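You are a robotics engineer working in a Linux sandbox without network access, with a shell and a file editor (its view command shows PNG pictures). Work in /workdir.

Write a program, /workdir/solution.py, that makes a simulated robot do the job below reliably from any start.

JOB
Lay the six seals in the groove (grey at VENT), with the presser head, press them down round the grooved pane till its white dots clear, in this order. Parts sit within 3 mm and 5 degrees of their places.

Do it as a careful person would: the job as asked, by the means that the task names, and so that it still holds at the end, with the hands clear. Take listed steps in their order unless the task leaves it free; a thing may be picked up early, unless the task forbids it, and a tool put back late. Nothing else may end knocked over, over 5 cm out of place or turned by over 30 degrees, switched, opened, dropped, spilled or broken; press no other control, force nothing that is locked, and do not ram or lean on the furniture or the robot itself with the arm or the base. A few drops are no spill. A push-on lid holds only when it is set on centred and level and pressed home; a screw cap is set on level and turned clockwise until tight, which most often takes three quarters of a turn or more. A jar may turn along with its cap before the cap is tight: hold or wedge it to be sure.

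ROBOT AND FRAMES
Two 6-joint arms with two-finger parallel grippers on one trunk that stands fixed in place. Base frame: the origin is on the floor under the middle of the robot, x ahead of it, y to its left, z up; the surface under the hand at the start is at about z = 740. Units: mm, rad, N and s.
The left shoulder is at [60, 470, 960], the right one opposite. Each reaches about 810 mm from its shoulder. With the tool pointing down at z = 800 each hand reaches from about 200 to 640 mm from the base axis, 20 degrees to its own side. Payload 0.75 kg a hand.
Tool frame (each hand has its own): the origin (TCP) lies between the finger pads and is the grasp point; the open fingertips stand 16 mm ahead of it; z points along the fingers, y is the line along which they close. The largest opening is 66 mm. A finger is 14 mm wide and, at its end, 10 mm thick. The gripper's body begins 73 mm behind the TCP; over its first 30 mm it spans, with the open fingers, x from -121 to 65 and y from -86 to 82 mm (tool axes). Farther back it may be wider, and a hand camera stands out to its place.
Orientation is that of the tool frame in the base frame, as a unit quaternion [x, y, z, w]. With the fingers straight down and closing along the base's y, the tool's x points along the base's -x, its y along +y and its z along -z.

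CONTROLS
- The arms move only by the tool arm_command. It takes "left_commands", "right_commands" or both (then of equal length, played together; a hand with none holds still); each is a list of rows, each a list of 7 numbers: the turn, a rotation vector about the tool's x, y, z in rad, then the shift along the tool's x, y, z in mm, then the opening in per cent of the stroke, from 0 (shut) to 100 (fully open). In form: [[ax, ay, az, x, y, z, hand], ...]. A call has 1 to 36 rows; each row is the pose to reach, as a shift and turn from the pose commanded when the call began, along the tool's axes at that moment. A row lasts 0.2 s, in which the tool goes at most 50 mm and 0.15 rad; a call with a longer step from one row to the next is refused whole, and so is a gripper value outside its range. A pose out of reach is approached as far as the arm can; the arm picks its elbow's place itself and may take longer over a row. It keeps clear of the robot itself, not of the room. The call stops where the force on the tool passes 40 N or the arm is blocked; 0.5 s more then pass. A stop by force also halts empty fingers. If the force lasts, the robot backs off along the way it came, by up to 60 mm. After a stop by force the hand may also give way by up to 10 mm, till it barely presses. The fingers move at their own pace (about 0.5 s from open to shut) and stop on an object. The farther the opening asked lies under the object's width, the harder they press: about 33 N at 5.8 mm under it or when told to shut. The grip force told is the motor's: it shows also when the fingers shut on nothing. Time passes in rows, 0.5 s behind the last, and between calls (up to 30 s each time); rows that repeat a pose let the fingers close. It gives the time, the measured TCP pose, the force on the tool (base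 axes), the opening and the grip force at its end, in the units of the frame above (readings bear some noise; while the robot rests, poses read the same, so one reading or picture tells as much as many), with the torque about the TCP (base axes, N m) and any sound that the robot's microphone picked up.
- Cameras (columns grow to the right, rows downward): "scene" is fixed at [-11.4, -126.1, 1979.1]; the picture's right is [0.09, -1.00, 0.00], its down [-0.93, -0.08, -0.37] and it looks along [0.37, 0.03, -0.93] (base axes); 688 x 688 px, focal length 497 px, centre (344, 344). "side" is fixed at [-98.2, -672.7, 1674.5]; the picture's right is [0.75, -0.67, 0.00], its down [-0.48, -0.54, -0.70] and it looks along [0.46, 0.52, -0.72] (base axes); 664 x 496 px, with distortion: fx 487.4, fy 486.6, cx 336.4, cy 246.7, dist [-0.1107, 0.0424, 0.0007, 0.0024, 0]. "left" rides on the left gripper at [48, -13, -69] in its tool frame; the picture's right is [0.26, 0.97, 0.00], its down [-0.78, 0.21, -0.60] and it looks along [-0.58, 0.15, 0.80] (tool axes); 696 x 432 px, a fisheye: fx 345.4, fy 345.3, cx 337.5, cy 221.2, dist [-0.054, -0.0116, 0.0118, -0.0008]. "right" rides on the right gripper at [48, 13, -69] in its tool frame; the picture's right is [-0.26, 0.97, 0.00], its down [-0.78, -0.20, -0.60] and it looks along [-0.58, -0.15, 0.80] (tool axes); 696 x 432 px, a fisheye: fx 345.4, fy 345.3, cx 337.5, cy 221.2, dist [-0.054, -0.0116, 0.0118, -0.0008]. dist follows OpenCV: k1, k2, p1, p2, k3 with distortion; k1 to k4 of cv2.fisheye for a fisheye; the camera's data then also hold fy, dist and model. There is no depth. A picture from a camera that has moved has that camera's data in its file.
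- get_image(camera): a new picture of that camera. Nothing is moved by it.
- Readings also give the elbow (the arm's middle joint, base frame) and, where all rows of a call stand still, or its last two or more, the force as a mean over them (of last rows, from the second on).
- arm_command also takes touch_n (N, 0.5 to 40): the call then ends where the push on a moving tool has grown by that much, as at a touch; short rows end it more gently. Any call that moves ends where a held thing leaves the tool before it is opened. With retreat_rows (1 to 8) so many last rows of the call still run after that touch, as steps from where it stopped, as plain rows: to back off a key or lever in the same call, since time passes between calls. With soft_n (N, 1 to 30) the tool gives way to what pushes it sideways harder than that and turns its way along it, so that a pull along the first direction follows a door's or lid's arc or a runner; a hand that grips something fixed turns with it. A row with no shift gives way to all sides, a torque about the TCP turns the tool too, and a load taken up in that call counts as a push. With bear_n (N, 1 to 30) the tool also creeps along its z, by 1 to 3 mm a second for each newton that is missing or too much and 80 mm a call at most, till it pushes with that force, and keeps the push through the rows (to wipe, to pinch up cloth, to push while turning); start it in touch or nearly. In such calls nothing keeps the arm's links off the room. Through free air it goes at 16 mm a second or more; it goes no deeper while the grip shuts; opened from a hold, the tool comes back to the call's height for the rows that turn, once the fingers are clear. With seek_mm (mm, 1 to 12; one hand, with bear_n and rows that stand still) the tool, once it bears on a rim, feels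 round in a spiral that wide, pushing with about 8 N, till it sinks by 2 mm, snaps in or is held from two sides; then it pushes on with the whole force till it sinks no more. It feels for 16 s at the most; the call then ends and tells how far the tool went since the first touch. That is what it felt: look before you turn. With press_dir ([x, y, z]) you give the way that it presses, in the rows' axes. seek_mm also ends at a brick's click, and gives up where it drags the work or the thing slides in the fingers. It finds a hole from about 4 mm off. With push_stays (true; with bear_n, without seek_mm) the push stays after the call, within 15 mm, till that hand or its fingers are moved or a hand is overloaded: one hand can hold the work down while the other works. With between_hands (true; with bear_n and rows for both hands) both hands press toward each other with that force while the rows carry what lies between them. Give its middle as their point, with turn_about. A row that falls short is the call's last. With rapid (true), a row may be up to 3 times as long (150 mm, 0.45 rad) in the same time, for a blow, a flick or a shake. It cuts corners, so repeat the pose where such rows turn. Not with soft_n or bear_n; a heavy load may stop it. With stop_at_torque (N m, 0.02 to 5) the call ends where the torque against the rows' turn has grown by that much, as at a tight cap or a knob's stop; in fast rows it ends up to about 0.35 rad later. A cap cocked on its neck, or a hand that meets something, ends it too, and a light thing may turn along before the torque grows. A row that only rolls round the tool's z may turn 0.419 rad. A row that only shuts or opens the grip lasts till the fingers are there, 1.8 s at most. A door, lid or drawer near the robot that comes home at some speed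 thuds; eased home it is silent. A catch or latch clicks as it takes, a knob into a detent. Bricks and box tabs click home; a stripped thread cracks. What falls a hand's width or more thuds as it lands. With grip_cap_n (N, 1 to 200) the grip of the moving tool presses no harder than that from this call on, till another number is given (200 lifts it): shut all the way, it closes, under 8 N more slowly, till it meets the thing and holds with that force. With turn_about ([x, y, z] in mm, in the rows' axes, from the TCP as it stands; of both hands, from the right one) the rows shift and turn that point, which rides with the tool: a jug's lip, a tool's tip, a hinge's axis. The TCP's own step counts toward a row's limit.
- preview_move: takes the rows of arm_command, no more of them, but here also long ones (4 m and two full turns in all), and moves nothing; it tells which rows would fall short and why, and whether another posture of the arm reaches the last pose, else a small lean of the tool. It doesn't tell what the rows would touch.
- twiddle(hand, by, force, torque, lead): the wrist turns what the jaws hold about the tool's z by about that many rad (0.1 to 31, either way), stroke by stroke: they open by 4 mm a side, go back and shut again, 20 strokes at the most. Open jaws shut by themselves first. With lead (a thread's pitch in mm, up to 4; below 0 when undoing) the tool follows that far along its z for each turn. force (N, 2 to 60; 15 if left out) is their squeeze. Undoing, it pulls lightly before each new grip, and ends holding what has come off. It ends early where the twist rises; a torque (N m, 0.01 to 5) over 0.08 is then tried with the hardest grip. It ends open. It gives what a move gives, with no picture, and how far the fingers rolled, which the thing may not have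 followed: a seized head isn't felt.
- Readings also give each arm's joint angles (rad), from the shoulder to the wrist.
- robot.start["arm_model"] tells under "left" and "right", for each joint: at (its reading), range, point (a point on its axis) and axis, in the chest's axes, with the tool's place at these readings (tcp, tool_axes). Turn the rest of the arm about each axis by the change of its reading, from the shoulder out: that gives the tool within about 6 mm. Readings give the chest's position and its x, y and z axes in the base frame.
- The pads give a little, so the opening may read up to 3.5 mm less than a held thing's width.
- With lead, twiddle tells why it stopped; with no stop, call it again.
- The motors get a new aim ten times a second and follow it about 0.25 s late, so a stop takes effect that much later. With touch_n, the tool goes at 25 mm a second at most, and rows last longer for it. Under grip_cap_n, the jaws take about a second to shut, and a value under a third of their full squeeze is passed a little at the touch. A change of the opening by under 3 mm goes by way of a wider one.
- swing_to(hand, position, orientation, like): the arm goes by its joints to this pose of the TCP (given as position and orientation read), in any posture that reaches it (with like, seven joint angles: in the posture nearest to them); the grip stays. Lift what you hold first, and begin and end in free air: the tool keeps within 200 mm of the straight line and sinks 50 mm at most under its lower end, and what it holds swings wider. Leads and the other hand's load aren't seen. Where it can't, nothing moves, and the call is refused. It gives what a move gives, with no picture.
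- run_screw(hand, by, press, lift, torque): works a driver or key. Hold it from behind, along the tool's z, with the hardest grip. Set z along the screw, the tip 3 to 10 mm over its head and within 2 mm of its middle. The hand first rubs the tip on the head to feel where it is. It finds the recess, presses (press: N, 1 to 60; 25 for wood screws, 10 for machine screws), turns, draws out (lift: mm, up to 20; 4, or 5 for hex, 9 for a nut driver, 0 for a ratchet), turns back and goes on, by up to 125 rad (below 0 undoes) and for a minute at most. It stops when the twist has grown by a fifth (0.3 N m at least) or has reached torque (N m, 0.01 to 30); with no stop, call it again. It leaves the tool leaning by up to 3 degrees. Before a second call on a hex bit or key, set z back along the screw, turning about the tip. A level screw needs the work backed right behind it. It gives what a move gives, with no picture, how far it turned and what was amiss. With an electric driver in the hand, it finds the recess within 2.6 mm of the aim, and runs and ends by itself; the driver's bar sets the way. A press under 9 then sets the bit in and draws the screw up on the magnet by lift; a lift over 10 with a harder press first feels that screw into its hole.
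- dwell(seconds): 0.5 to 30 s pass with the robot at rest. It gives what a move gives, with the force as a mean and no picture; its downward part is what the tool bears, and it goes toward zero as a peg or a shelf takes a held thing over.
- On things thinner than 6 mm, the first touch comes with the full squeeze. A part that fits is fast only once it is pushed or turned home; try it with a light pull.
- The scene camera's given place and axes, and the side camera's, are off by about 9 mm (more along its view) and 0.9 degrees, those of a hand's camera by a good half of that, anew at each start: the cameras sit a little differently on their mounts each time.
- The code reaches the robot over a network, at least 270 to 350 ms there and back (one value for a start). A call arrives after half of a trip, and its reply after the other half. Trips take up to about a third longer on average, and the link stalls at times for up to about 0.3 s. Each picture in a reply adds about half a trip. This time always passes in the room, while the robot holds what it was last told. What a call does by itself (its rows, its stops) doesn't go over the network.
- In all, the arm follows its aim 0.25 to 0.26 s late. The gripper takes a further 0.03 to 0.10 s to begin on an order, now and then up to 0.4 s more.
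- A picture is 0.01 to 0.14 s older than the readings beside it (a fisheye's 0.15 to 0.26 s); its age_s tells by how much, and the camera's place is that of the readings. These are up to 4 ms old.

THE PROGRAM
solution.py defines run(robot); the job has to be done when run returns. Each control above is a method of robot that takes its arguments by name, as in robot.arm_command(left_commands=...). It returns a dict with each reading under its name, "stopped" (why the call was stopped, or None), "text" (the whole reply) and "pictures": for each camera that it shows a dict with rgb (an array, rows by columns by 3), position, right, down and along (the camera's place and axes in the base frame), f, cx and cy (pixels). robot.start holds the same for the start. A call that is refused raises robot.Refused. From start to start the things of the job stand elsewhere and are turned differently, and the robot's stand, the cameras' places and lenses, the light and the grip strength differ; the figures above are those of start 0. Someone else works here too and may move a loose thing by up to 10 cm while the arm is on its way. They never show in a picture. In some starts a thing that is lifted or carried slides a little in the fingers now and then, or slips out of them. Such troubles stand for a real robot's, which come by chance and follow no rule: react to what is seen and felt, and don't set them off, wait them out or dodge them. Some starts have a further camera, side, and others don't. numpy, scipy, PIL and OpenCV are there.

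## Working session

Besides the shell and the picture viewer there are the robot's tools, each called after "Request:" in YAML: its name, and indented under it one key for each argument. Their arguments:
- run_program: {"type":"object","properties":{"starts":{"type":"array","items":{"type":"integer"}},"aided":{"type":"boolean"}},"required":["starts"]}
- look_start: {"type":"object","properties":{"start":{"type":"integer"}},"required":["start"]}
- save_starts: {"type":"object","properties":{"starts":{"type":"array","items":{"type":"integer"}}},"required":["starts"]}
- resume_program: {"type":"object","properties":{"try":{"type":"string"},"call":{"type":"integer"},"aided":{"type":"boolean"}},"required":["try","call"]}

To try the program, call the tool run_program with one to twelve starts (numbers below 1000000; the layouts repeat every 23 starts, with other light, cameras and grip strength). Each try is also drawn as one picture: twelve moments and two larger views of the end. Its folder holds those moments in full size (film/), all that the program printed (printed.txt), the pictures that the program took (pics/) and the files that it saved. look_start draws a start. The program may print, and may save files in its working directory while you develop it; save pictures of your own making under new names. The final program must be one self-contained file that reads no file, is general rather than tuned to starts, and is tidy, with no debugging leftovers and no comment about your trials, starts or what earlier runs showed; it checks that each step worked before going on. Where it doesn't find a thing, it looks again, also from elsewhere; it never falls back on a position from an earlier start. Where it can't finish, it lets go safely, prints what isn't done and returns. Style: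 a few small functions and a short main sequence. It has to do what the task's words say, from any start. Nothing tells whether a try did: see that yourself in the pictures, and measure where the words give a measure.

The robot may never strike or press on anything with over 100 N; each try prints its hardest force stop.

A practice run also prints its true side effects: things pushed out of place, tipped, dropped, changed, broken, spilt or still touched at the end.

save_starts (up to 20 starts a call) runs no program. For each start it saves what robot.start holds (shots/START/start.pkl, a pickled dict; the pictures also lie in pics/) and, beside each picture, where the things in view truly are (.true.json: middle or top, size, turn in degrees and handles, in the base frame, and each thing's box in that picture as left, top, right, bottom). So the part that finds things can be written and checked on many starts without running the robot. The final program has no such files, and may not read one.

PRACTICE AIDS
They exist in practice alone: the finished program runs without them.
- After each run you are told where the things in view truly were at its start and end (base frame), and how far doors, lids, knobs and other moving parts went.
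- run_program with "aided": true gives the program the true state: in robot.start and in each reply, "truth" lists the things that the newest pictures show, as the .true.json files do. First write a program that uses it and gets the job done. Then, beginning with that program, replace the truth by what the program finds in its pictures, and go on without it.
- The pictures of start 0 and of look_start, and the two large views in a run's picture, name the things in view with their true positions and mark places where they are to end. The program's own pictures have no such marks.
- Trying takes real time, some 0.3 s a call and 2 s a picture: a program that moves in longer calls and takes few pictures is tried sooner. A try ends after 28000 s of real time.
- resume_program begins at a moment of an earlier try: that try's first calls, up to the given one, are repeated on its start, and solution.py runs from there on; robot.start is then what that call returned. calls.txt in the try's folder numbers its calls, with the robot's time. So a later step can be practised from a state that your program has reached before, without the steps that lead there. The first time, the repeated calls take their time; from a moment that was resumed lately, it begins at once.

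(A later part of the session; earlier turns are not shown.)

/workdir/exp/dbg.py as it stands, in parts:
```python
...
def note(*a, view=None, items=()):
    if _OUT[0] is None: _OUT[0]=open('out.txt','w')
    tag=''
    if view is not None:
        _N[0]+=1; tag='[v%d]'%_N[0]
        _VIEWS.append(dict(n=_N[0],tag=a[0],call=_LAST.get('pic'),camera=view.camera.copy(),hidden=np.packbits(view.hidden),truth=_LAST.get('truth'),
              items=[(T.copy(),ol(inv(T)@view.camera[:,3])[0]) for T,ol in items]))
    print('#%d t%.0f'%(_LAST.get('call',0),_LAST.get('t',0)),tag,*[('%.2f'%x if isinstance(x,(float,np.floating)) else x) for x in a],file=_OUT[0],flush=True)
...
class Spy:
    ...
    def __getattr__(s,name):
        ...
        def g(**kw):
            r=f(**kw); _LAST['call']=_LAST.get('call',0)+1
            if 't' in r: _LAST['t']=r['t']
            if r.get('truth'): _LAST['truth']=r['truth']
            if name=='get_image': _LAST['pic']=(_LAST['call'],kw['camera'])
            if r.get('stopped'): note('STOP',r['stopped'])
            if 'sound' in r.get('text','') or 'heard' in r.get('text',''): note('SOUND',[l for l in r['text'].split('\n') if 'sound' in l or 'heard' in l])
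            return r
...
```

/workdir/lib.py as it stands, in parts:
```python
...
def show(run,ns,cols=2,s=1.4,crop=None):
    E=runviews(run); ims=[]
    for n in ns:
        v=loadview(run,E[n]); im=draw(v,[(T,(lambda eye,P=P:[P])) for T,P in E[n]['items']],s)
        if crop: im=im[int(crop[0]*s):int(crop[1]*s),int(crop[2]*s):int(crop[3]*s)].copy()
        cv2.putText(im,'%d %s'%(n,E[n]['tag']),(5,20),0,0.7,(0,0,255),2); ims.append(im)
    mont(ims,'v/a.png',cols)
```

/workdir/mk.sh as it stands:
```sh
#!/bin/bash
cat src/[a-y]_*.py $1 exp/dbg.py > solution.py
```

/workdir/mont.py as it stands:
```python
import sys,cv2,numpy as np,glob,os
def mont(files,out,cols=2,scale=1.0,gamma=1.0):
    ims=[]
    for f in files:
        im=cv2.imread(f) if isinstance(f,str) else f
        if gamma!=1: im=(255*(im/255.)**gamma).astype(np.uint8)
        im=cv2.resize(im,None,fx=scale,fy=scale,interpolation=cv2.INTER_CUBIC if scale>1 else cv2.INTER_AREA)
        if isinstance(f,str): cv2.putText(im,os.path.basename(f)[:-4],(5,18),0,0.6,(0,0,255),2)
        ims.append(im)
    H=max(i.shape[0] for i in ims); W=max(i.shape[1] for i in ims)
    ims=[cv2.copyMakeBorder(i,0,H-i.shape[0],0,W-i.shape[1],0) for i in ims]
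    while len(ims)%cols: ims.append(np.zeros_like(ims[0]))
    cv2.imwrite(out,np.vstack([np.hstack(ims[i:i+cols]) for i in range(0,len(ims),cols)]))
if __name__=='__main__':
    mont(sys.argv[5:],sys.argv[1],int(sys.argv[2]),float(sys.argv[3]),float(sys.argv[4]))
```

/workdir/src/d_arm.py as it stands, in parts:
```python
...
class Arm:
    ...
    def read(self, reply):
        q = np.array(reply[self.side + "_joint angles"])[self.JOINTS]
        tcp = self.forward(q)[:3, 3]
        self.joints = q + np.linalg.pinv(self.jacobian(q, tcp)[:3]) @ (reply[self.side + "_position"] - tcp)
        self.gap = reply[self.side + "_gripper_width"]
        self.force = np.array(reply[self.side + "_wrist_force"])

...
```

View /workdir/start0/pics/000_scene.png

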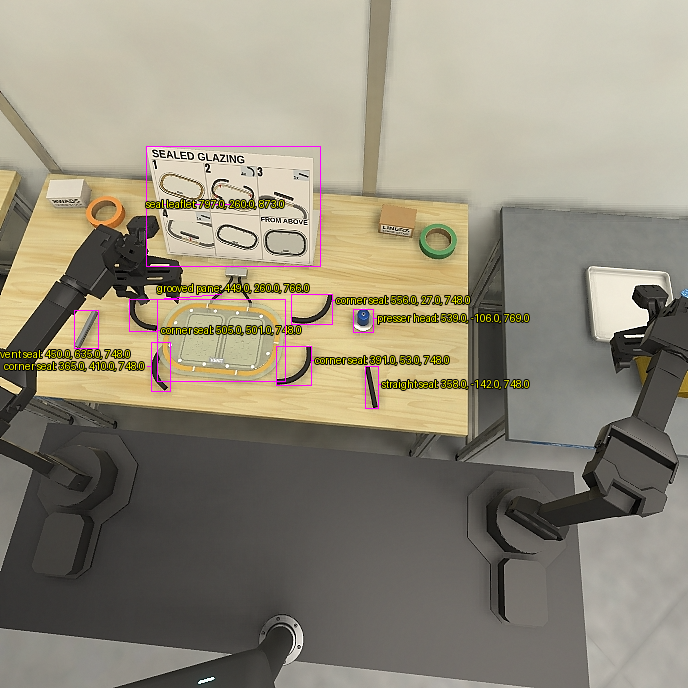

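```bash
cd /workdir && ls runs/009_start14 runs/009_start14/pics | head -80; cat runs/009_start14/out.txt | cut -c1-230 | tail -90
```

```text
runs/009_start14:
calls.txt
film
film.png
out.txt
pics
printed.txt
solution.py
views.pkl

runs/009_start14/pics:
000_left.json
000_left.png
000_right.json
000_right.png
000_scene.json
000_scene.png
000_side.json
000_side.png
006_scene.json
006_scene.png
010_left.json
010_left.png
013_left.json
013_left.png
016_left.json
016_left.png
020_left.json
020_left.png
023_left.json
023_left.png
030_right.json
030_right.png
033_right.json
033_right.png
035_right.json
035_right.png
038_right.json
038_right.png
040_right.json
040_right.png
044_scene.json
044_scene.png
045_scene.json
045_scene.png
049_left.json
049_left.png
052_left.json
052_left.png
068_left.json
068_left.png
070_left.json
070_left.png
072_left.json
072_left.png
074_left.json
074_left.png
077_left.json
077_left.png
079_left.json
079_left.png
081_left.json
081_left.png
084_left.json
084_left.png
087_left.json
087_left.png
089_left.json
089_left.png
091_left.json
091_left.png
093_left.json
093_left.png
096_left.json
096_left.png
099_left.json
099_left.png
101_left.json
101_left.png
106_left.json
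#56 t143     drive l [516. 459. 806.] bow 0.00 err [ 0.  -1.3 -0.1] [-0.4  0.1  0.4] way [-8 -6  8 -2 -1  1] dq [ 0  1 -2  8  3  2] lag [ -3 -33   5  -5  -6   6] F [ 8  0 -5] w 11.60
#57 t143 [v19] held 0.97 71 [-0.03 -0.01 -0.01] [-0.05  0.02 -0.03]
#57 t143 [v20] pane 0.85 61 [ 0.07 -0.08  0.69 -0.   -0.    0.  ]
#57 t143  OFF 19 [[-2.4, -2.1, 1.2], [-2.9, 0.7, 0.0], [-1.3, 3.2, -0.2]] TRUE [508.0, 441.0, 792.0] yaw -45.0 tilt 1 z [784.0, 801.0]
#58 t145     drive l [516. 459. 807.] bow 0.00 err [ 0.5 -1.2  0.5] [-0.2 -0.   0.3] way [ -4  -4   8  -3  -4 -12] dq [ 1  0 -2  3  2  5] lag [ -4 -33   6   0  -4  -6] F [12  0 -5] w 11.60
#59 t145 [v21] held 0.96 70 [-0.01 -0.    0.01] [-0.    0.04 -0.  ]
#59 t145 [v22] pane 0.82 59 [-0.18 -0.04 -0.28  0.    0.   -0.  ]
#59 t145  OFF 19 [[-2.6, -2.1, 2.3], [-3.3, 0.4, 1.1], [-2.0, 2.7, 0.5]] TRUE [509.0, 441.0, 793.0] yaw -46.0 tilt 1 z [785.0, 801.0]
#60 t147     drive l [516. 459. 807.] bow 0.00 err [ 0.3 -1.1  1.5] [-0.2 -0.1  0.1] way [-5 -2  8 -3 -3 -4] dq [ 1 -3 -1  4  2  0] lag [ -5 -30   6  -1  -5  -3] F [12 -1 -3] w 11.60
#61 t147 [v23] held 0.95 70 [-0.02  0.   -0.02] [ 0.01  0.   -0.02]
#61 t147 [v24] pane 0.82 58 [ 0.06 -0.01  0.02 -0.   -0.    0.  ]
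#61 t147  OFF 19 [[-2.4, -2.0, 2.6], [-3.1, 0.3, 1.4], [-1.9, 2.5, 0.8]] TRUE [508.0, 441.0, 793.0] yaw -46.0 tilt 1 z [785.0, 801.0]
#62 t149     drive l [516. 460. 808.] bow 0.00 err [ 0.4 -1.   1.7] [-0.2 -0.2  0. ] way [-4 -1  7 -3 -3 -4] dq [ 1 -4  0  3  1 -1] lag [ -5 -28   6   0  -4  -3] F [11 -1 -4] w 11.60
#63 t149 [v25] held 0.95 70 [ 0.   -0.   -0.01] [0.01 0.01 0.  ]
#63 t149 [v26] pane 0.82 59 [ 0.15  0.26 -0.08  0.    0.    0.  ]
#63 t149  OFF 19 [[-2.3, -2.3, 2.8], [-3.2, 0.0, 1.5], [-2.2, 2.4, 0.8]] TRUE [509.0, 441.0, 794.0] yaw -46.0 tilt 1 z [786.0, 802.0]
#64 t150     drive l [516. 460. 808.] bow 0.00 err [ 0.2 -1.1  2. ] [-0.2 -0.2  0. ] way [-4  0  7 -3 -1 -3] dq [ 1 -5  2  4 -1  0] lag [ -6 -26   4  -1  -3  -3] F [11  0 -4] w 11.60
#65 t153     drive l [516. 461. 794.] bow 0.00 err [ 0.1 -0.3 -0.1] [-0.4  0.1  0.2] way [ -1  30   2  -3 -25  -1] dq [-3  1 -2  9  3 -5] lag [-2  7  7 -6 -6  2] F [-3  0  3] w 11.60
#66 t153 [v27] held 0.79 56 [-0.55 -0.14 -0.92] [-0.28  0.47 -1.01]
#66 t153 [v28] pane 0.83 48 [-0.2  -0.32 -0.08 -0.   -0.    0.  ]
#66 t153  OFF 7 [[-0.6, -2.5, 3.0], [-1.6, -0.2, 1.0], [-0.8, 2.3, 0.5]] TRUE [508.0, 442.0, 780.0] yaw -46.0 tilt 1 z [772.0, 788.0]
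#67 t154     drive l [517. 461. 794.] bow 0.00 err [1.2 0.5 1.1] [-0.3 -0.3  0.7] way [  0  -2   7  -5  -6 -17] dq [-3 -2 -1  7 -3  5] lag [ -2 -25   5  -4  -2  -5] F [ 9  0 -4] w 11.60
#68 t154 [v29] held 0.81 58 [0.38 0.12 0.74] [ 0.04 -0.37  0.76]
#68 t154 [v30] pane 0.84 47 [-0.   -0.02  0.32 -0.   -0.   -0.  ]
#68 t154  OFF 7 [[-1.4, -2.7, 1.7], [-2.9, -1.0, -0.0], [-2.7, 1.4, -0.5]] TRUE [509.0, 442.0, 780.0] yaw -46.0 tilt 1 z [772.0, 788.0]
#69 t156     drive l [517. 461. 794.] bow 0.00 err [1.4 0.1 0.2] [-0.2 -0.1 -0. ] way [-2 -7 13 -4 -5  1] dq [-2  3 -6  4  2 -4] lag [  0 -28  11  -1  -6  -5] F [13  0 -4] w 11.60
#70 t156 [v31] held 0.81 58 [ 0.05 -0.01  0.02] [ 0.13 -0.01  0.07]
#70 t156 [v32] pane 0.82 45 [ 0.    0.01  0.06 -0.   -0.   -0.  ]
#70 t156  OFF 7 [[-1.4, -2.5, 1.6], [-2.8, -0.9, -0.0], [-2.7, 1.3, -0.6]] TRUE [509.0, 442.0, 780.0] yaw -46.0 tilt 1 z [772.0, 788.0]
#71 t158     drive l [517. 461. 794.] bow 0.00 err [1.2 0.  0.1] [-0.2 -0.1  0.3] way [-2 -6 11 -3 -3  2] dq [-1  2 -4  4  0  2] lag [  0 -29  12  -1  -5   5] F [13  0 -4] w 11.60
#72 t158 [v33] held 0.77 56 [0.05 0.04 0.08] [-0.05 -0.1   0.07]
#72 t158 [v34] pane 0.82 46 [ 0.02  0.17  0.12 -0.    0.    0.  ]
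#72 t158  OFF 7 [[-1.4, -2.6, 1.6], [-2.7, -0.7, 0.1], [-2.3, 1.8, -0.3]] TRUE [509.0, 442.0, 780.0] yaw -46.0 tilt 1 z [772.0, 788.0]
#73 t160     drive l [515. 460. 793.] bow 0.00 err [-0.5 -0.6 -0.5] [-0.3  0.2 -0.1] way [-2 -5 11 -3 -4 -4] dq [-1  2 -1  6  3 -6] lag [  0 -30  11  -3  -7   3] F [13  0 -4] w 11.60
#74 t160 [v35] held 0.88 63 [ 0. -0.  0.] [0.03 0.01 0.01]
#74 t160 [v36] pane 0.84 53 [ 0.16 -0.18 -0.26  0.    0.    0.  ]
#74 t160  OFF 7 [[-1.7, -0.8, 1.2], [-2.0, 0.4, -0.3], [-1.2, 1.4, -0.7]] TRUE [507.0, 442.0, 779.0] yaw -46.0 tilt 1 z [771.0, 788.0]
#75 t161     drive l [515. 460. 793.] bow 0.00 err [-0.9 -0.6 -0.2] [-0.2  0.1  0. ] way [-2 -4  7 -3 -4  4] dq [ 0 -1  2  5  0 -3] lag [  0 -28   8  -2  -5  10] F [10 -1 -5] w 11.60
#76 t161 [v37] held 0.89 64 [0.12 0.06 0.21] [-0.07 -0.22  0.21]
#76 t161 [v38] pane 0.85 55 [-0.12 -0.1  -0.17 -0.    0.   -0.  ]
#76 t161  OFF 7 [[-1.7, -0.7, 1.1], [-1.8, 0.5, -0.2], [-1.0, 1.5, -0.4]] TRUE [507.0, 442.0, 780.0] yaw -46.0 tilt 1 z [771.0, 788.0]
#77 t163     drive l [515. 459. 794.] bow 0.00 err [-0.6 -1.5 -0.1] [-0.5  0.2  0.1] way [-2 -5  9 -3 -7  2] dq [-1  0  0 11  2 -6] lag [  1 -29   9  -8  -7  13] F [14  0 -4] w 11.60
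#78 t164     drive l [515. 459. 792.] bow 0.00 err [-0.3 -2.3  3. ] [-0.3 -0.   0.1] way [ -2  10   2  -4 -14  -1] dq [ 3 -7  1  7  5  0] lag [ -2  15   8  -4 -11   0] F [2 0 9] w 11.60
#79 t164 [v39] held 0.86 61 [-0.42 -0.14 -0.75] [-0.16  0.01 -0.76]
#79 t164 [v40] pane 0.85 53 [ 0.02  0.13 -0.45  0.   -0.   -0.  ]
#79 t164  OFF down 2 [[-3.0, -1.9, 8.0], [-3.0, 1.7, 5.9], [-0.6, 4.3, 5.3]] TRUE [508.0, 440.0, 778.0] yaw -46.0 tilt 1 z [770.0, 786.0]
#80 t166     drive l [516. 459. 790.] bow 0.00 err [ 0.6 -1.8  7. ] [-0.6 -0.3  0.2] way [ -5  14   7  -5 -20 -17] dq [  0 -15   1  12   9  -3] lag [  1  23   8  -9 -15   4] F [-7  2 15] w 11.80
#81 t166 [v41] held 0.81 60 [ 0.42  0.16 -0.11] [-0.67 -1.79  0.69]
#81 t166 [v42] pane 0.80 48 [ 0.3   0.71 -0.7   0.   -0.   -0.  ]
#81 t166  OFF down -2 [[-3.8, -1.5, 5.8], [-4.0, 1.0, 4.8], [-2.2, 3.1, 6.0]] TRUE [509.0, 441.0, 777.0] yaw -47.0 tilt 4 z [768.0, 787.0]
#83 t171     drive l [516. 458. 834.] bow 0.00 err [ 0.3 -1.4 -1. ] [-0.4 -0.1  0.6] way [  0 -96 -27  -4 122   7] dq [ 0  2  1  8 -4  7] lag [  0 -30  -7  -5   4   0] F [ 0  1 -7] w 23.80
#85 t173 [v43] pane 0.94 133 [ 0.03 -0.28  1.24  0.01  0.    0.  ]
#85 t173 [v44] OFF after 0.90 99 [[-3.9, 0.1, 4.7], [-4.4, -0.2, 2.5], [-4.3, -0.1, 1.6]] TRUE [509.0, 442.0, 776.0] yaw -48.0 tilt 3 z [766.0, 786.0]
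#85 t173  === SLOT 1
#87 t181     drive l [468. 647. 861.] bow 0 err [ 0.1 -4.1 -2.7] [-0.9  0.   0.3] way [ -419   -67     4   -54    71 -3162] dq [ 2  4  4 16 -1  0] lag [ -2 -32   5 -13   1   1] F [ 6  3 -4] w 65.70
#88 t181  spot [('corner', array([486., 639., 740.]), 148), ('corner', array([444., 534., 740.]), 123)]
#88 t181 [v45] measure corner 1.00 110 [ 0.56  1.04 -2.89 -0.    0.01 -0.02] [492.56 655.41 737.03] TRUE [499.0, 647.0, 748.0] yaw 158.0 tilt 0 z [740.0, 755.0]
#88 t181  PLAN corner left 0.00 [-0.  0. 24.] lean 0.00 36 [516. 214. 766.]
#88 t181  Traceback (most recent call last):
  File "solution.py", line 1154, in run
    try: _run(Spy(robot))
         ~~~~^^^^^^^^^^^^
  File "solution.py", line 1111, in run
    plan,held=bring(bench,seal,arm,tg,True)
              ~~~~~^^^^^^^^^^^^^^^^^^^^^^^^
  File "solution.py", line 1093, in bring
    held = take(bench, plan, thing)
  File "solution.py", line 990, in take
    bench.travel(arm, raised(thing.pose @ plan.grip, 45 if thing.kind == "presser" else 32))
    ~~~~~~~~~~~~^^^^^^^^^^^^^^^^^^^^^^^^^^^^^^^^^^^^^^^^^^^^^^^^^^^^^^^^^^^^^^^^^^^^^^^^^^^^
  File "solution.py", line 729, in travel
    arm.drive(goal, bow=max((0, 60, 120, 180), key=room))
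    ~~~~~~~~~^^^^^^^^^^^^^^^^^^^^^^^^^^^^^^^^^^^^^^^^^^^^
  File "solution.py", line 1148, in _spy_drive
    _drive(self,goal,pace,bow,learn)
    ~~~~~~^^^^^^^^^^^^^^^^^^^^^^^^^^
  File "solution.py", line 454, in drive
    self.play(self.route(start + lead, goal + lead, bow, np.cumsum(speeds) / speeds.sum()))
    ~~~~~~~~~^^^^^^^^^^^^^^^^^^^^^^^^^^^^^^^^^^^^^^^^^^^^^^^^^^^^^^^^^^^^^^^^^^^^^^^^^^^^^^
  File "solution.py", line 431, in play
    reply = self.robot.arm_command(**{self.side + "_commands": rows}, **options)
  File "solution.py", line 1137, in g
    r=f(**kw); _LAST['call']=_LAST.get('call',0)+1
    return self._answer()
           ~~~~~~~~~~~~^^
Refused: row 1 steps farther than a row can; nothing moved
```

```bash
cd /workdir && cat runs/009_start14/pics/068_left.json; echo; ls runs/*/log.pkl; python3 - <<'E'
import pickle,glob
import numpy as np
from scipy.spatial.transform import Rotation
np.set_printoptions(precision=2,suppress=True,linewidth=200)
for f in sorted(glob.glob('runs/*/log.pkl'))[:3]:
    L=pickle.load(open(f,'rb')); last=None
    print(f)
    for e in L:
        r=e['reply']
        if e['kind']=='pic':
            if last is None: continue
            if e is [x for x in L if x['kind']=='pic'][0]: print(r.keys(), r['text'])
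            c=e['cam']
            if c in('left','right'):
                p=r['pictures'][c]
                R=Rotation.from_quat(last[c+'_orientation']).as_matrix(); t=np.array(last[c+'_position'])
                C=np.array([p['right'],p['down'],p['along']]).T
                print(c,R.T@(np.array(p['position'])-t),Rotation.from_matrix(R.T@C).as_rotvec()*57.3, 'J6',last[c+'_joint angles'][-1], 'base off',np.array(p['position'])-t-R@[48,-13 if c=='left' else 13,-69])
        elif 'left_position' in r: last=r
E
sed -n 1,60p runs/009_start14/calls.txt | cut -c1-150
```

```text
{"position": [562.3, 436.0, 907.5], "right": [-0.4582, -0.8872, 0.0543], "down": [-0.7322, 0.4115, 0.5428], "along": [-0.5039, 0.209, -0.8381], "f": 345.4, "cx": 337.5, "cy": 221.2, "fy": 345.3, "dist": [-0.054, -0.0116, 0.0118, -0.0008], "model": "fisheye", "age_s": 0.237}
runs/004_start1/log.pkl
runs/005_start11/log.pkl
runs/005_start14/log.pkl
runs/005_start16/log.pkl
runs/006_start14/log.pkl
runs/004_start1/log.pkl
dict_keys(['stopped', 'text', 'taken', 'truth', 'pictures']) taken
left [ 45.22 -13.88 -69.21] [-31.04 -24.16  72.46] J6 0.524 base off [ 2.79 -0.89  0.19]
left [ 47.26 -13.3  -69.39] [-31.08 -24.16  72.47] J6 0.579 base off [ 0.74 -0.3   0.4 ]
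left [ 48.26 -13.63 -70.15] [-30.96 -24.01  72.48] J6 2.178 base off [ 0.62 -0.26  1.16]
left [ 48.16 -13.73 -70.33] [-31.01 -24.04  72.46] J6 2.176 base off [ 0.72 -0.15  1.34]
left [ 46.62 -13.38 -70.77] [-31.15 -24.12  72.56] J6 0.405 base off [ 1.42 -0.39  1.73]
left [ 46.96 -11.53 -70.32] [-31.2  -24.16  72.58] J6 -0.951 base off [1.67 0.7  1.32]
left [ 46.53 -12.44 -69.2 ] [-31.21 -24.18  72.48] J6 -0.962 base off [ 1.54 -0.33  0.21]
left [ 47.89 -14.1  -69.89] [-31.13 -23.95  72.41] J6 0.6 base off [ 0.97 -0.5   0.9 ]
left [ 47.36 -14.48 -70.12] [-31.04 -23.96  72.42] J6 0.923 base off [ 1.57 -0.35  1.12]
left [ 47.84 -14.06 -68.69] [-31.16 -24.09  72.47] J6 0.929 base off [ 0.95 -0.5  -0.3 ]
left [ 46.65 -12.49 -70.31] [-31.12 -24.19  72.65] J6 -0.63 base off [ 1.39 -0.37  1.31]
right [ 47.54  12.11 -69.9 ] [-25.81 -33.58 100.84] J6 0.152 base off [ 0.52 -0.78  0.97]
right [ 47.86  11.07 -69.39] [-26.18 -33.52 100.59] J6 0.087 base off [ 1.02 -1.65  0.38]
runs/005_start11/log.pkl
dict_keys(['stopped', 'text', 'taken', 'truth', 'pictures']) taken
left [ 47.8  -13.52 -69.  ] [-31.28 -24.15  72.38] J6 0.492 base off [ 0.2  -0.52  0.01]
left [ 47.28 -12.81 -70.02] [-31.11 -23.98  72.4 ] J6 -0.733 base off [ 0.64 -0.38  1.02]
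left [ 47.01 -13.02 -69.  ] [-31.28 -23.9   72.5 ] J6 -0.744 base off [ 0.68 -0.72  0.01]
left [ 47.83 -13.71 -69.74] [-31.31 -24.04  72.38] J6 0.813 base off [ 0.62 -0.38  0.74]
left [ 48.33 -13.37 -69.07] [-31.19 -24.02  72.42] J6 0.817 base off [ 0.03 -0.5   0.08]
left [ 46.24 -11.98 -70.66] [-31.05 -23.98  72.68] J6 -1.241 base off [ 1.04 -1.74  1.67]
left [ 46.65 -12.19 -68.96] [-31.06 -24.04  72.43] J6 -1.248 base off [ 0.82 -1.35 -0.03]
left [ 46.56 -13.86 -70.39] [-31.21 -23.84  72.3 ] J6 -0.197 base off [ 0.39 -1.62  1.4 ]
left [ 47.03 -13.13 -69.3 ] [-31.24 -23.94  72.4 ] J6 -0.194 base off [ 0.59 -0.78  0.31]
left [ 48.62 -13.02 -69.98] [-31.23 -23.89  72.03] J6 1.593 base off [-0.42 -0.46  0.98]
left [ 48.44 -13.48 -68.55] [-31.2  -24.06  72.43] J6 1.6 base off [ 0.03 -0.65 -0.44]
left [ 47.76 -12.65 -70.01] [-31.23 -23.9   72.26] J6 2.117 base off [-0.35  0.23  1.01]
left [ 48.86 -13.02 -69.06] [-31.29 -23.98  72.45] J6 2.117 base off [ 0.01 -0.85  0.07]
left [ 47.05 -12.87 -70.38] [-31.22 -23.99  72.38] J6 -1.014 base off [ 0.15 -0.96  1.37]
left [ 47.2  -12.57 -68.53] [-31.08 -23.96  72.4 ] J6 -1.018 base off [ 0.44 -0.81 -0.46]
left [ 48.28 -12.06 -70.04] [-31.13 -23.99  72.23] J6 2.405 base off [-0.47 -0.85  1.05]
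left [ 48.19 -12.19 -69.25] [-31.12 -24.02  72.36] J6 2.405 base off [-0.45 -0.7   0.25]
left [ 49.63 -12.18 -70.13] [-31.19 -24.02  72.41] J6 2.95 base off [ 0.57 -1.73  1.13]
left [ 48.64 -12.12 -68.83] [-31.14 -23.98  72.4 ] J6 2.953 base off [-0.17 -1.07 -0.17]
left [ 47.09 -11.72 -69.89] [-31.15 -23.94  72.58] J6 -1.527 base off [ 0.27 -1.55  0.89]
left [ 47.1  -11.93 -69.05] [-31.17 -23.78  72.34] J6 -1.529 base off [ 0.12 -1.39  0.06]
left [ 47.62 -13.62 -70.37] [-31.31 -23.97  72.46] J6 0.475 base off [ 0.39 -0.62  1.37]
left [ 46.75 -12.73 -70.26] [-31.24 -23.88  72.45] J6 0.464 base off [1.24 0.27 1.26]
left [ 47.76 -13.64 -69.76] [-31.22 -23.96  72.43] J6 0.457 base off [ 0.24 -0.63  0.76]
left [ 47.72 -13.64 -69.76] [-31.15 -23.89  72.4 ] J6 0.459 base off [ 0.28 -0.63  0.76]
left [ 47.94 -13.46 -69.83] [-31.22 -24.03  72.42] J6 0.466 base off [ 0.06 -0.46  0.83]
left [ 48.14 -13.34 -70.14] [-31.14 -23.94  72.46] J6 0.475 base off [-0.13 -0.35  1.14]
left [ 47.94 -13.64 -69.74] [-31.17 -24.05  72.42] J6 0.483 base off [ 0.07 -0.65  0.74]
left [ 47.94 -13.34 -70.04] [-31.17 -24.03  72.38] J6 0.49 base off [ 0.07 -0.35  1.04]
left [ 47.4  -13.54 -70.14] [-31.13 -24.02  72.36] J6 0.499 base off [ 0.61 -0.55  1.13]
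left [ 47.24 -13.67 -70.21] [-31.16 -23.93  72.36] J6 0.492 base off [ 0.77 -0.68  1.2 ]
left [ 47.23 -13.59 -70.69] [-31.18 -23.92  72.38] J6 0.485 base off [ 0.76 -0.6   1.7 ]
left [ 47.75 -13.48 -70.23] [-31.29 -23.96  72.41] J6 0.482 base off [ 0.24 -0.47  1.24]
left [ 47.66 -13.67 -69.73] [-31.31 -23.97  72.38] J6 0.464 base off [ 0.34 -0.67  0.74]
left [ 47.65 -13.64 -69.96] [-31.21 -23.98  72.4 ] J6 0.45 base off [ 0.34 -0.63  0.96]
left [ 47.69 -13.5  -70.29] [-31.12 -23.93  72.43] J6 0.436 base off [ 0.3  -0.5   1.29]
left [ 47.66 -13.7  -70.2 ] [-31.17 -23.98  72.46] J6 0.443 base off [ 0.34 -0.7   1.2 ]
left [ 47.32 -13.84 -70.26] [-31.22 -23.88  72.43] J6 0.461 base off [ 0.68 -0.84  1.27]
left [ 47.64 -13.98 -70.03] [-31.21 -23.86  72.49] J6 0.475 base off [ 0.35 -0.98  1.03]
left [ 47.68 -14.44 -70.26] [-31.17 -23.98  72.38] J6 0.489 base off [ 0.31 -1.44  1.26]
left [ 47.78 -14.08 -69.93] [-31.28 -23.93  72.43] J6 0.503 base off [ 0.21 -1.08  0.94]
left [ 47.58 -13.88 -70.13] [-31.27 -23.94  72.4 ] J6 0.517 base off [ 0.41 -0.88  1.14]
left [ 47.41 -13.88 -70.13] [-31.22 -23.84  72.4 ] J6 0.511 base off [ 0.58 -0.87  1.14]
left [ 47.82 -13.64 -69.76] [-31.23 -23.94  72.48] J6 0.496 base off [ 0.18 -0.64  0.77]
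left [ 47.59 -13.21 -70.07] [-31.18 -23.96  72.38] J6 0.482 base off [ 0.41 -0.22  1.07]
left [ 47.82 -13.63 -70.24] [-31.17 -23.96  72.38] J6 0.478 base off [ 0.2  -0.64  1.23]
left [ 47.58 -13.79 -70.  ] [-31.26 -23.91  72.38] J6 0.478 base off [ 0.44 -0.8   0.99]
left [ 47.49 -13.49 -70.3 ] [-31.29 -24.01  72.39] J6 0.478 base off [ 0.54 -0.5   1.29]
left [ 47.43 -13.61 -70.08] [-31.25 -24.01  72.39] J6 0.476 base off [ 0.57 -0.62  1.07]
left [ 47.42 -13.77 -69.83] [-31.24 -23.94  72.4 ] J6 0.476 base off [ 0.58 -0.77  0.84]
left [ 47.8  -13.35 -69.67] [-31.27 -23.9   72.39] J6 0.476 base off [ 0.19 -0.35  0.68]
left [ 47.7  -13.85 -70.07] [-31.28 -23.95  72.37] J6 0.476 base off [ 0.29 -0.85  1.08]
left [ 47.7  -13.75 -69.47] [-31.28 -23.9   72.38] J6 0.476 base off [ 0.29 -0.75  0.48]
left [ 47.4  -13.55 -69.56] [-31.25 -23.84  72.39] J6 0.476 base off [ 0.59 -0.55  0.58]
left [ 47.29 -13.44 -70.26] [-31.22 -23.86  72.39] J6 0.476 base off [ 0.7  -0.43  1.27]
left [ 47.44 -13.78 -69.92] [-31.22 -23.88  72.48] J6 0.476 base off [ 0.57 -0.78  0.91]
left [ 47.68 -13.44 -69.95] [-31.18 -23.99  72.46] J6 0.478 base off [ 0.33 -0.45  0.94]
runs/005_start14/log.pkl
dict_keys(['stopped', 'text', 'taken', 'truth', 'pictures']) taken
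left [ 47.67 -13.08 -68.73] [-31.22 -23.95  72.41] J6 0.396 base off [ 0.34 -0.08 -0.27]
left [ 47.16 -12.   -70.17] [-31.28 -23.81  72.53] J6 -0.738 base off [1.31 0.12 1.16]
left [ 46.81 -12.33 -69.27] [-31.08 -23.84  72.39] J6 -0.745 base off [ 1.31 -0.36  0.3 ]
left [ 47.12 -14.05 -70.12] [-31.17 -23.98  72.18] J6 0.812 base off [ 1.36 -0.13  1.12]
left [ 47.04 -13.72 -69.43] [-31.25 -24.03  72.28] J6 0.813 base off [1.19 0.16 0.44]
left [ 47.27 -11.44 -70.18] [-31.09 -24.07  72.44] J6 -1.285 base off [ 1.56 -0.73  1.19]
left [ 47.32 -11.64 -69.69] [-31.27 -23.9   72.31] J6 -1.286 base off [ 1.35 -0.68  0.7 ]
left [ 46.41 -12.24 -70.27] [-31.24 -23.88  72.26] J6 -0.274 base off [ 1.64 -0.59  1.28]
left [ 46.78 -12.24 -68.96] [-31.15 -23.92  72.3 ] J6 -0.267 base off [ 1.4  -0.33 -0.02]
left [ 47.46 -13.27 -70.22] [-31.22 -23.88  72.23] J6 1.475 base off [0.6  0.17 1.21]
left [ 47.36 -13.82 -69.08] [-31.21 -23.98  72.4 ] J6 1.477 base off [ 1.03 -0.13  0.1 ]
left [ 47.16 -12.95 -70.06] [-31.21 -23.87  71.96] J6 2.002 base off [-0.03  0.83  1.07]
left [ 48.16 -13.62 -69.34] [-31.15 -24.    72.34] J6 2.005 base off [ 0.61 -0.16  0.35]
left [ 47.46 -11.83 -70.23] [-31.15 -23.92  72.55] J6 -1.134 base off [ 1.19 -0.54  1.2 ]
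left [ 47.4  -11.62 -69.27] [-31.21 -23.97  72.32] J6 -1.138 base off [ 1.38 -0.59  0.29]
left [ 48.15 -13.07 -70.25] [-31.24 -23.79  72.04] J6 2.384 base off [ 0.17 -0.05  1.25]
left [ 48.84 -13.09 -69.22] [-31.16 -24.05  72.37] J6 2.395 base off [ 0.66 -0.53  0.23]
left [ 50.53 -12.93 -70.75] [-31.11 -23.9   72.45] J6 2.875 base off [ 1.74 -1.85  1.74]
left [ 48.98 -13.01 -69.83] [-31.13 -24.    72.45] J6 2.876 base off [ 0.7  -0.69  0.83]
left [ 48.16 -11.27 -70.27] [-31.21 -23.96  72.46] J6 -1.651 base off [ 1.35 -1.11  1.26]
left [ 48.17 -11.56 -69.34] [-31.11 -23.91  72.39] J6 -1.653 base off [ 1.14 -0.89  0.36]
left [ 46.75 -13.01 -70.27] [-31.25 -24.01  72.37] J6 0.38 base off [ 1.27 -0.03  1.25]
left [ 46.2  -13.19 -70.47] [-31.19 -23.99  72.34] J6 0.375 base off [ 1.8  -0.21  1.46]
left [ 46.4  -12.98 -70.28] [-31.18 -23.87  72.34] J6 0.372 base off [1.59 0.01 1.29]
left [ 46.78 -13.04 -70.12] [-31.15 -23.88  72.33] J6 0.372 base off [ 1.22 -0.05  1.12]
left [ 46.89 -12.66 -70.2 ] [-31.14 -23.91  72.31] J6 0.375 base off [1.13 0.33 1.2 ]
left [ 46.89 -13.01 -70.07] [-31.27 -23.91  72.33] J6 0.382 base off [ 1.13 -0.03  1.05]
left [ 46.74 -12.97 -70.41] [-31.19 -23.91  72.29] J6 0.387 base off [1.29 0.01 1.39]
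left [ 46.76 -13.18 -70.11] [-31.19 -23.92  72.36] J6 0.391 base off [ 1.26 -0.2   1.09]
left [ 47.05 -13.28 -70.01] [-31.21 -23.93  72.33] J6 0.4 base off [ 0.96 -0.3   0.99]
left [ 46.77 -13.12 -70.58] [-31.33 -24.02  72.33] J6 0.398 base off [ 1.26 -0.13  1.56]
left [ 46.8  -13.1  -70.17] [-31.18 -23.94  72.25] J6 0.393 base off [ 1.2  -0.11  1.16]
left [ 46.4  -12.98 -69.98] [-31.14 -23.83  72.33] J6 0.387 base off [1.59 0.01 0.99]
left [ 47.   -12.88 -70.38] [-31.14 -23.86  72.34] J6 0.375 base off [0.99 0.11 1.39]
left [ 46.94 -13.18 -70.19] [-31.21 -23.89  72.28] J6 0.363 base off [ 1.05 -0.19  1.19]
left [ 46.85 -12.75 -70.23] [-31.14 -23.96  72.47] J6 0.349 base off [1.15 0.25 1.23]
left [ 47.19 -13.45 -70.33] [-31.2  -24.    72.39] J6 0.353 base off [ 0.81 -0.45  1.33]
left [ 46.65 -12.85 -70.33] [-31.16 -23.95  72.34] J6 0.368 base off [1.35 0.15 1.33]
left [ 46.61 -13.19 -70.09] [-31.22 -23.93  72.42] J6 0.379 base off [ 1.39 -0.19  1.1 ]
left [ 46.43 -12.99 -70.18] [-31.14 -23.91  72.33] J6 0.394 base off [1.56 0.01 1.19]
left [ 46.53 -12.79 -70.08] [-31.12 -23.93  72.35] J6 0.405 base off [1.46 0.21 1.09]
left [ 46.94 -13.48 -69.89] [-31.21 -23.93  72.26] J6 0.415 base off [ 1.05 -0.49  0.89]
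left [ 46.6  -12.78 -70.08] [-31.12 -23.87  72.34] J6 0.412 base off [1.39 0.21 1.09]
left [ 46.67 -12.99 -70.19] [-31.18 -23.92  72.36] J6 0.4 base off [1.33 0.01 1.19]
left [ 46.96 -12.94 -70.33] [-31.21 -23.94  72.31] J6 0.386 base off [1.04 0.05 1.33]
left [ 46.59 -12.86 -70.21] [-31.12 -23.92  72.28] J6 0.386 base off [1.43 0.13 1.2 ]
left [ 46.83 -12.97 -70.21] [-31.17 -23.92  72.32] J6 0.384 base off [1.19 0.01 1.19]
left [ 46.72 -12.83 -70.36] [-31.17 -23.9   72.31] J6 0.384 base off [1.31 0.15 1.33]
left [ 46.84 -13.12 -69.96] [-31.19 -23.95  72.29] J6 0.384 base off [ 1.17 -0.13  0.95]
left [ 46.56 -13.14 -70.23] [-31.2  -23.9   72.31] J6 0.384 base off [ 1.44 -0.15  1.23]
left [ 46.76 -13.02 -69.95] [-31.2  -23.98  72.3 ] J6 0.384 base off [ 1.23 -0.03  0.96]
left [ 46.69 -13.06 -69.51] [-31.21 -23.89  72.34] J6 0.384 base off [ 1.3  -0.07  0.53]
left [ 46.76 -13.22 -69.85] [-31.21 -24.06  72.28] J6 0.384 base off [ 1.23 -0.23  0.86]
left [ 46.96 -13.12 -70.05] [-31.21 -24.    72.3 ] J6 0.384 base off [ 1.03 -0.13  1.06]
left [ 46.84 -13.18 -70.19] [-31.16 -23.88  72.31] J6 0.384 base off [ 1.15 -0.19  1.19]
left [ 46.63 -13.05 -70.42] [-31.15 -23.87  72.29] J6 0.384 base off [ 1.39 -0.07  1.4 ]
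left [ 46.54 -12.97 -70.41] [-31.15 -23.84  72.3 ] J6 0.384 base off [1.49 0.01 1.39]
1 6.4 s arm_command
2 11.7 s arm_command
3 13.6 s arm_command
4 13.9 s get_image
5 21.4 s arm_command
6 25.9 s arm_command
7 26.3 s get_image
8 30.5 s arm_command
9 30.9 s get_image
10 35.8 s arm_command
11 36.1 s get_image
12 42.3 s arm_command
13 44.4 s arm_command
14 44.8 s get_image
15 48.9 s arm_command
16 49.3 s get_image
17 55.7 s arm_command
18 58.7 s arm_command
19 64.2 s arm_command
20 66.2 s arm_command
21 66.6 s get_image
22 70.8 s arm_command
23 71.1 s get_image
24 74.6 s arm_command
25 75.0 s get_image
26 78.9 s arm_command
27 79.2 s get_image
28 82.8 s arm_command
29 83.1 s get_image
30 90.3 s arm_command
31 94.4 s arm_command
32 94.7 s get_image
33 95.6 s get_image
34 105.6 s arm_command
35 108.7 s arm_command
36 109.0 s get_image
37 112.1 s arm_command
38 112.5 s get_image
39 113.9 s arm_command
40 115.0 s arm_command
41 116.1 s arm_command
42 118.3 s arm_command
43 119.6 s arm_command
44 120.7 s arm_command
45 121.8 s arm_command
46 123.5 s arm_command
47 124.5 s arm_command
48 126.8 s arm_command
49 132.2 s arm_command
50 136.5 s arm_command
51 136.8 s get_image
52 139.6 s arm_command
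53 140.0 s get_image
54 141.4 s arm_command
55 141.8 s get_image
56 143.4 s arm_command
57 143.7 s get_image
58 145.1 s arm_command
59 145.5 s get_image
60 146.9 s arm_command
```

```bash
cd /workdir && export OMP_NUM_THREADS=1 OPENBLAS_NUM_THREADS=1 && python3 -c "
from lib import *
show('runs/009_start14',[38,41,44,20],2,1.3)
"
```

```text
Traceback (most recent call last):
  File "<string>", line 3, in <module>
    show('runs/009_start14',[38,41,44,20],2,1.3)
    ~~~~^^^^^^^^^^^^^^^^^^^^^^^^^^^^^^^^^^^^^^^^
  File "/workdir/lib.py", line 38, in show
    v=loadview(run,E[n]); im=draw(v,[(T,(lambda eye,P=P:[P])) for T,P in E[n]['items']],s)
  File "/workdir/lib.py", line 32, in loadview
    f='%s/pics/%03d_%s'%(run,*e['call']); p=json.load(open(f+'.json')); p['rgb']=cv2.imread(f+'.png')[:,:,::-1].copy()
                                                      ~~~~^^^^^^^^^^^
FileNotFoundError: [Errno 2] No such file or directory: 'runs/009_start14/pics/076_left.json'
```

View /workdir/v/a.png

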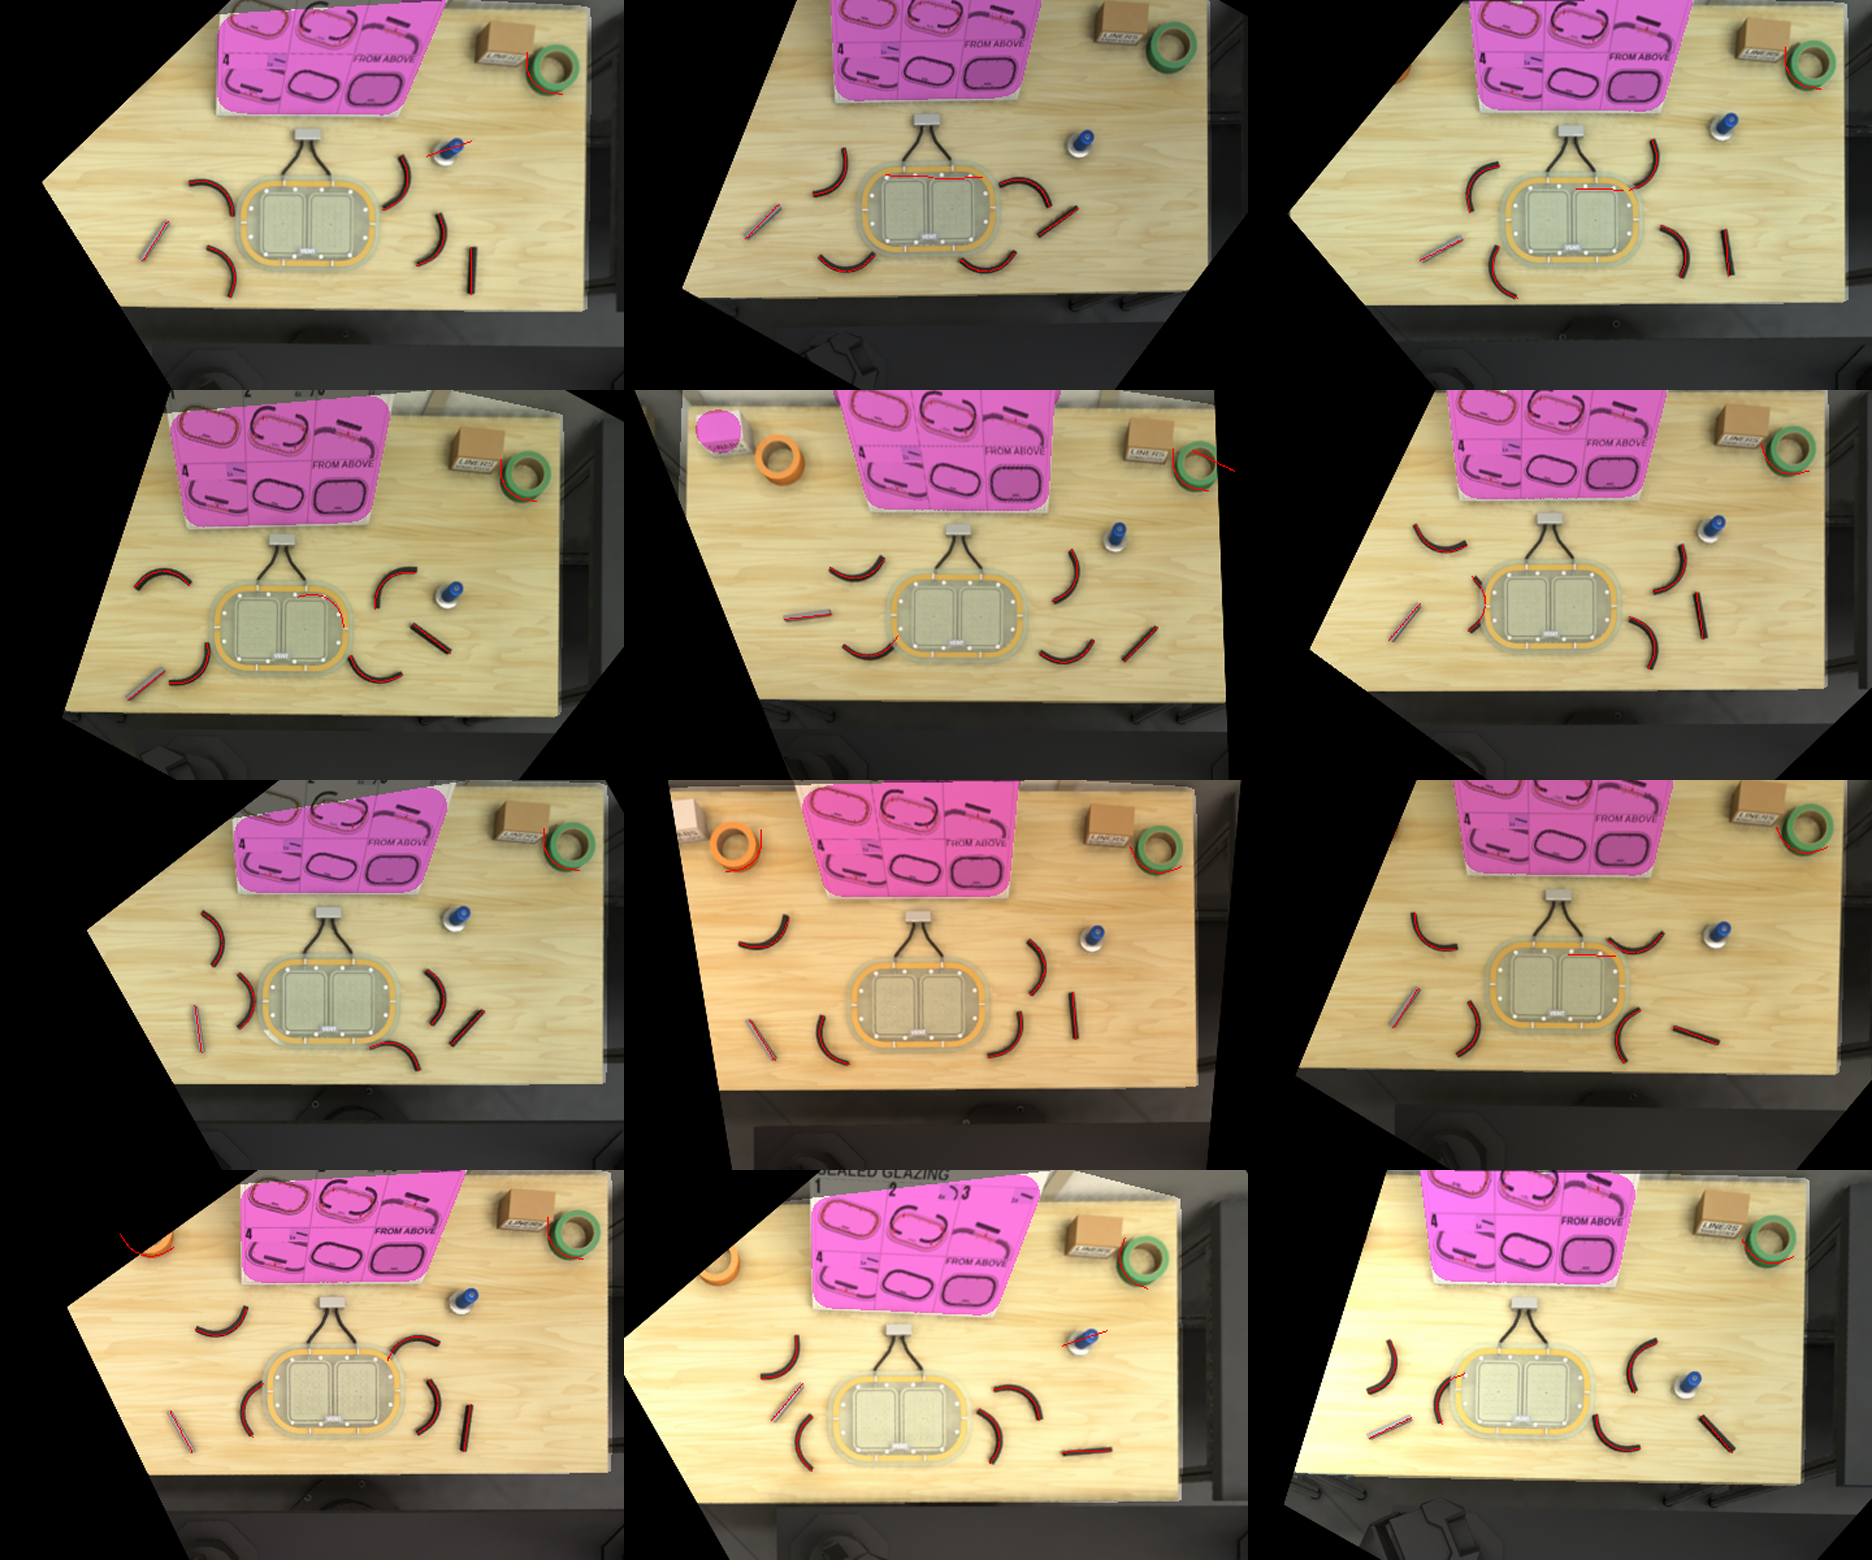

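```bash
cd /workdir && export OMP_NUM_THREADS=1 OPENBLAS_NUM_THREADS=1 && python3 - <<'E'
import re
s=open('lib.py').read()
s=s.replace("""    f='%s/pics/%03d_%s'%(run,*e['call']); p=""","""    calls=[int(l.split()[0]) for l in open(run+'/calls.txt') if 'get_image' in l]
    files=[x[:-5] for x in sorted(glob.glob(run+'/pics/*.json'),key=lambda x:int(os.path.basename(x).split('_')[0])) if not os.path.basename(x).startswith('000') and 'true' not in x]
    f=files[e['index']] if 'index' in e else files[calls.index(e['call'][0])]; p=""")
open('lib.py','w').write(s)
s=open('exp/dbg.py').read()
s=s.replace("call=_LAST.get('pic'),","call=_LAST.get('pic'),index=_LAST.get('npic',0)-1,")
s=s.replace("_LAST['pic']=(_LAST['call'],kw['camera'])","_LAST['pic']=(_LAST['call'],kw['camera']); _LAST['npic']=_LAST.get('npic',0)+1")
open('exp/dbg.py','w').write(s)
E
python3 -c "
from lib import *
show('runs/009_start14',[38,41,44,20],2,1.3)
"
```

```text
(no output)
```

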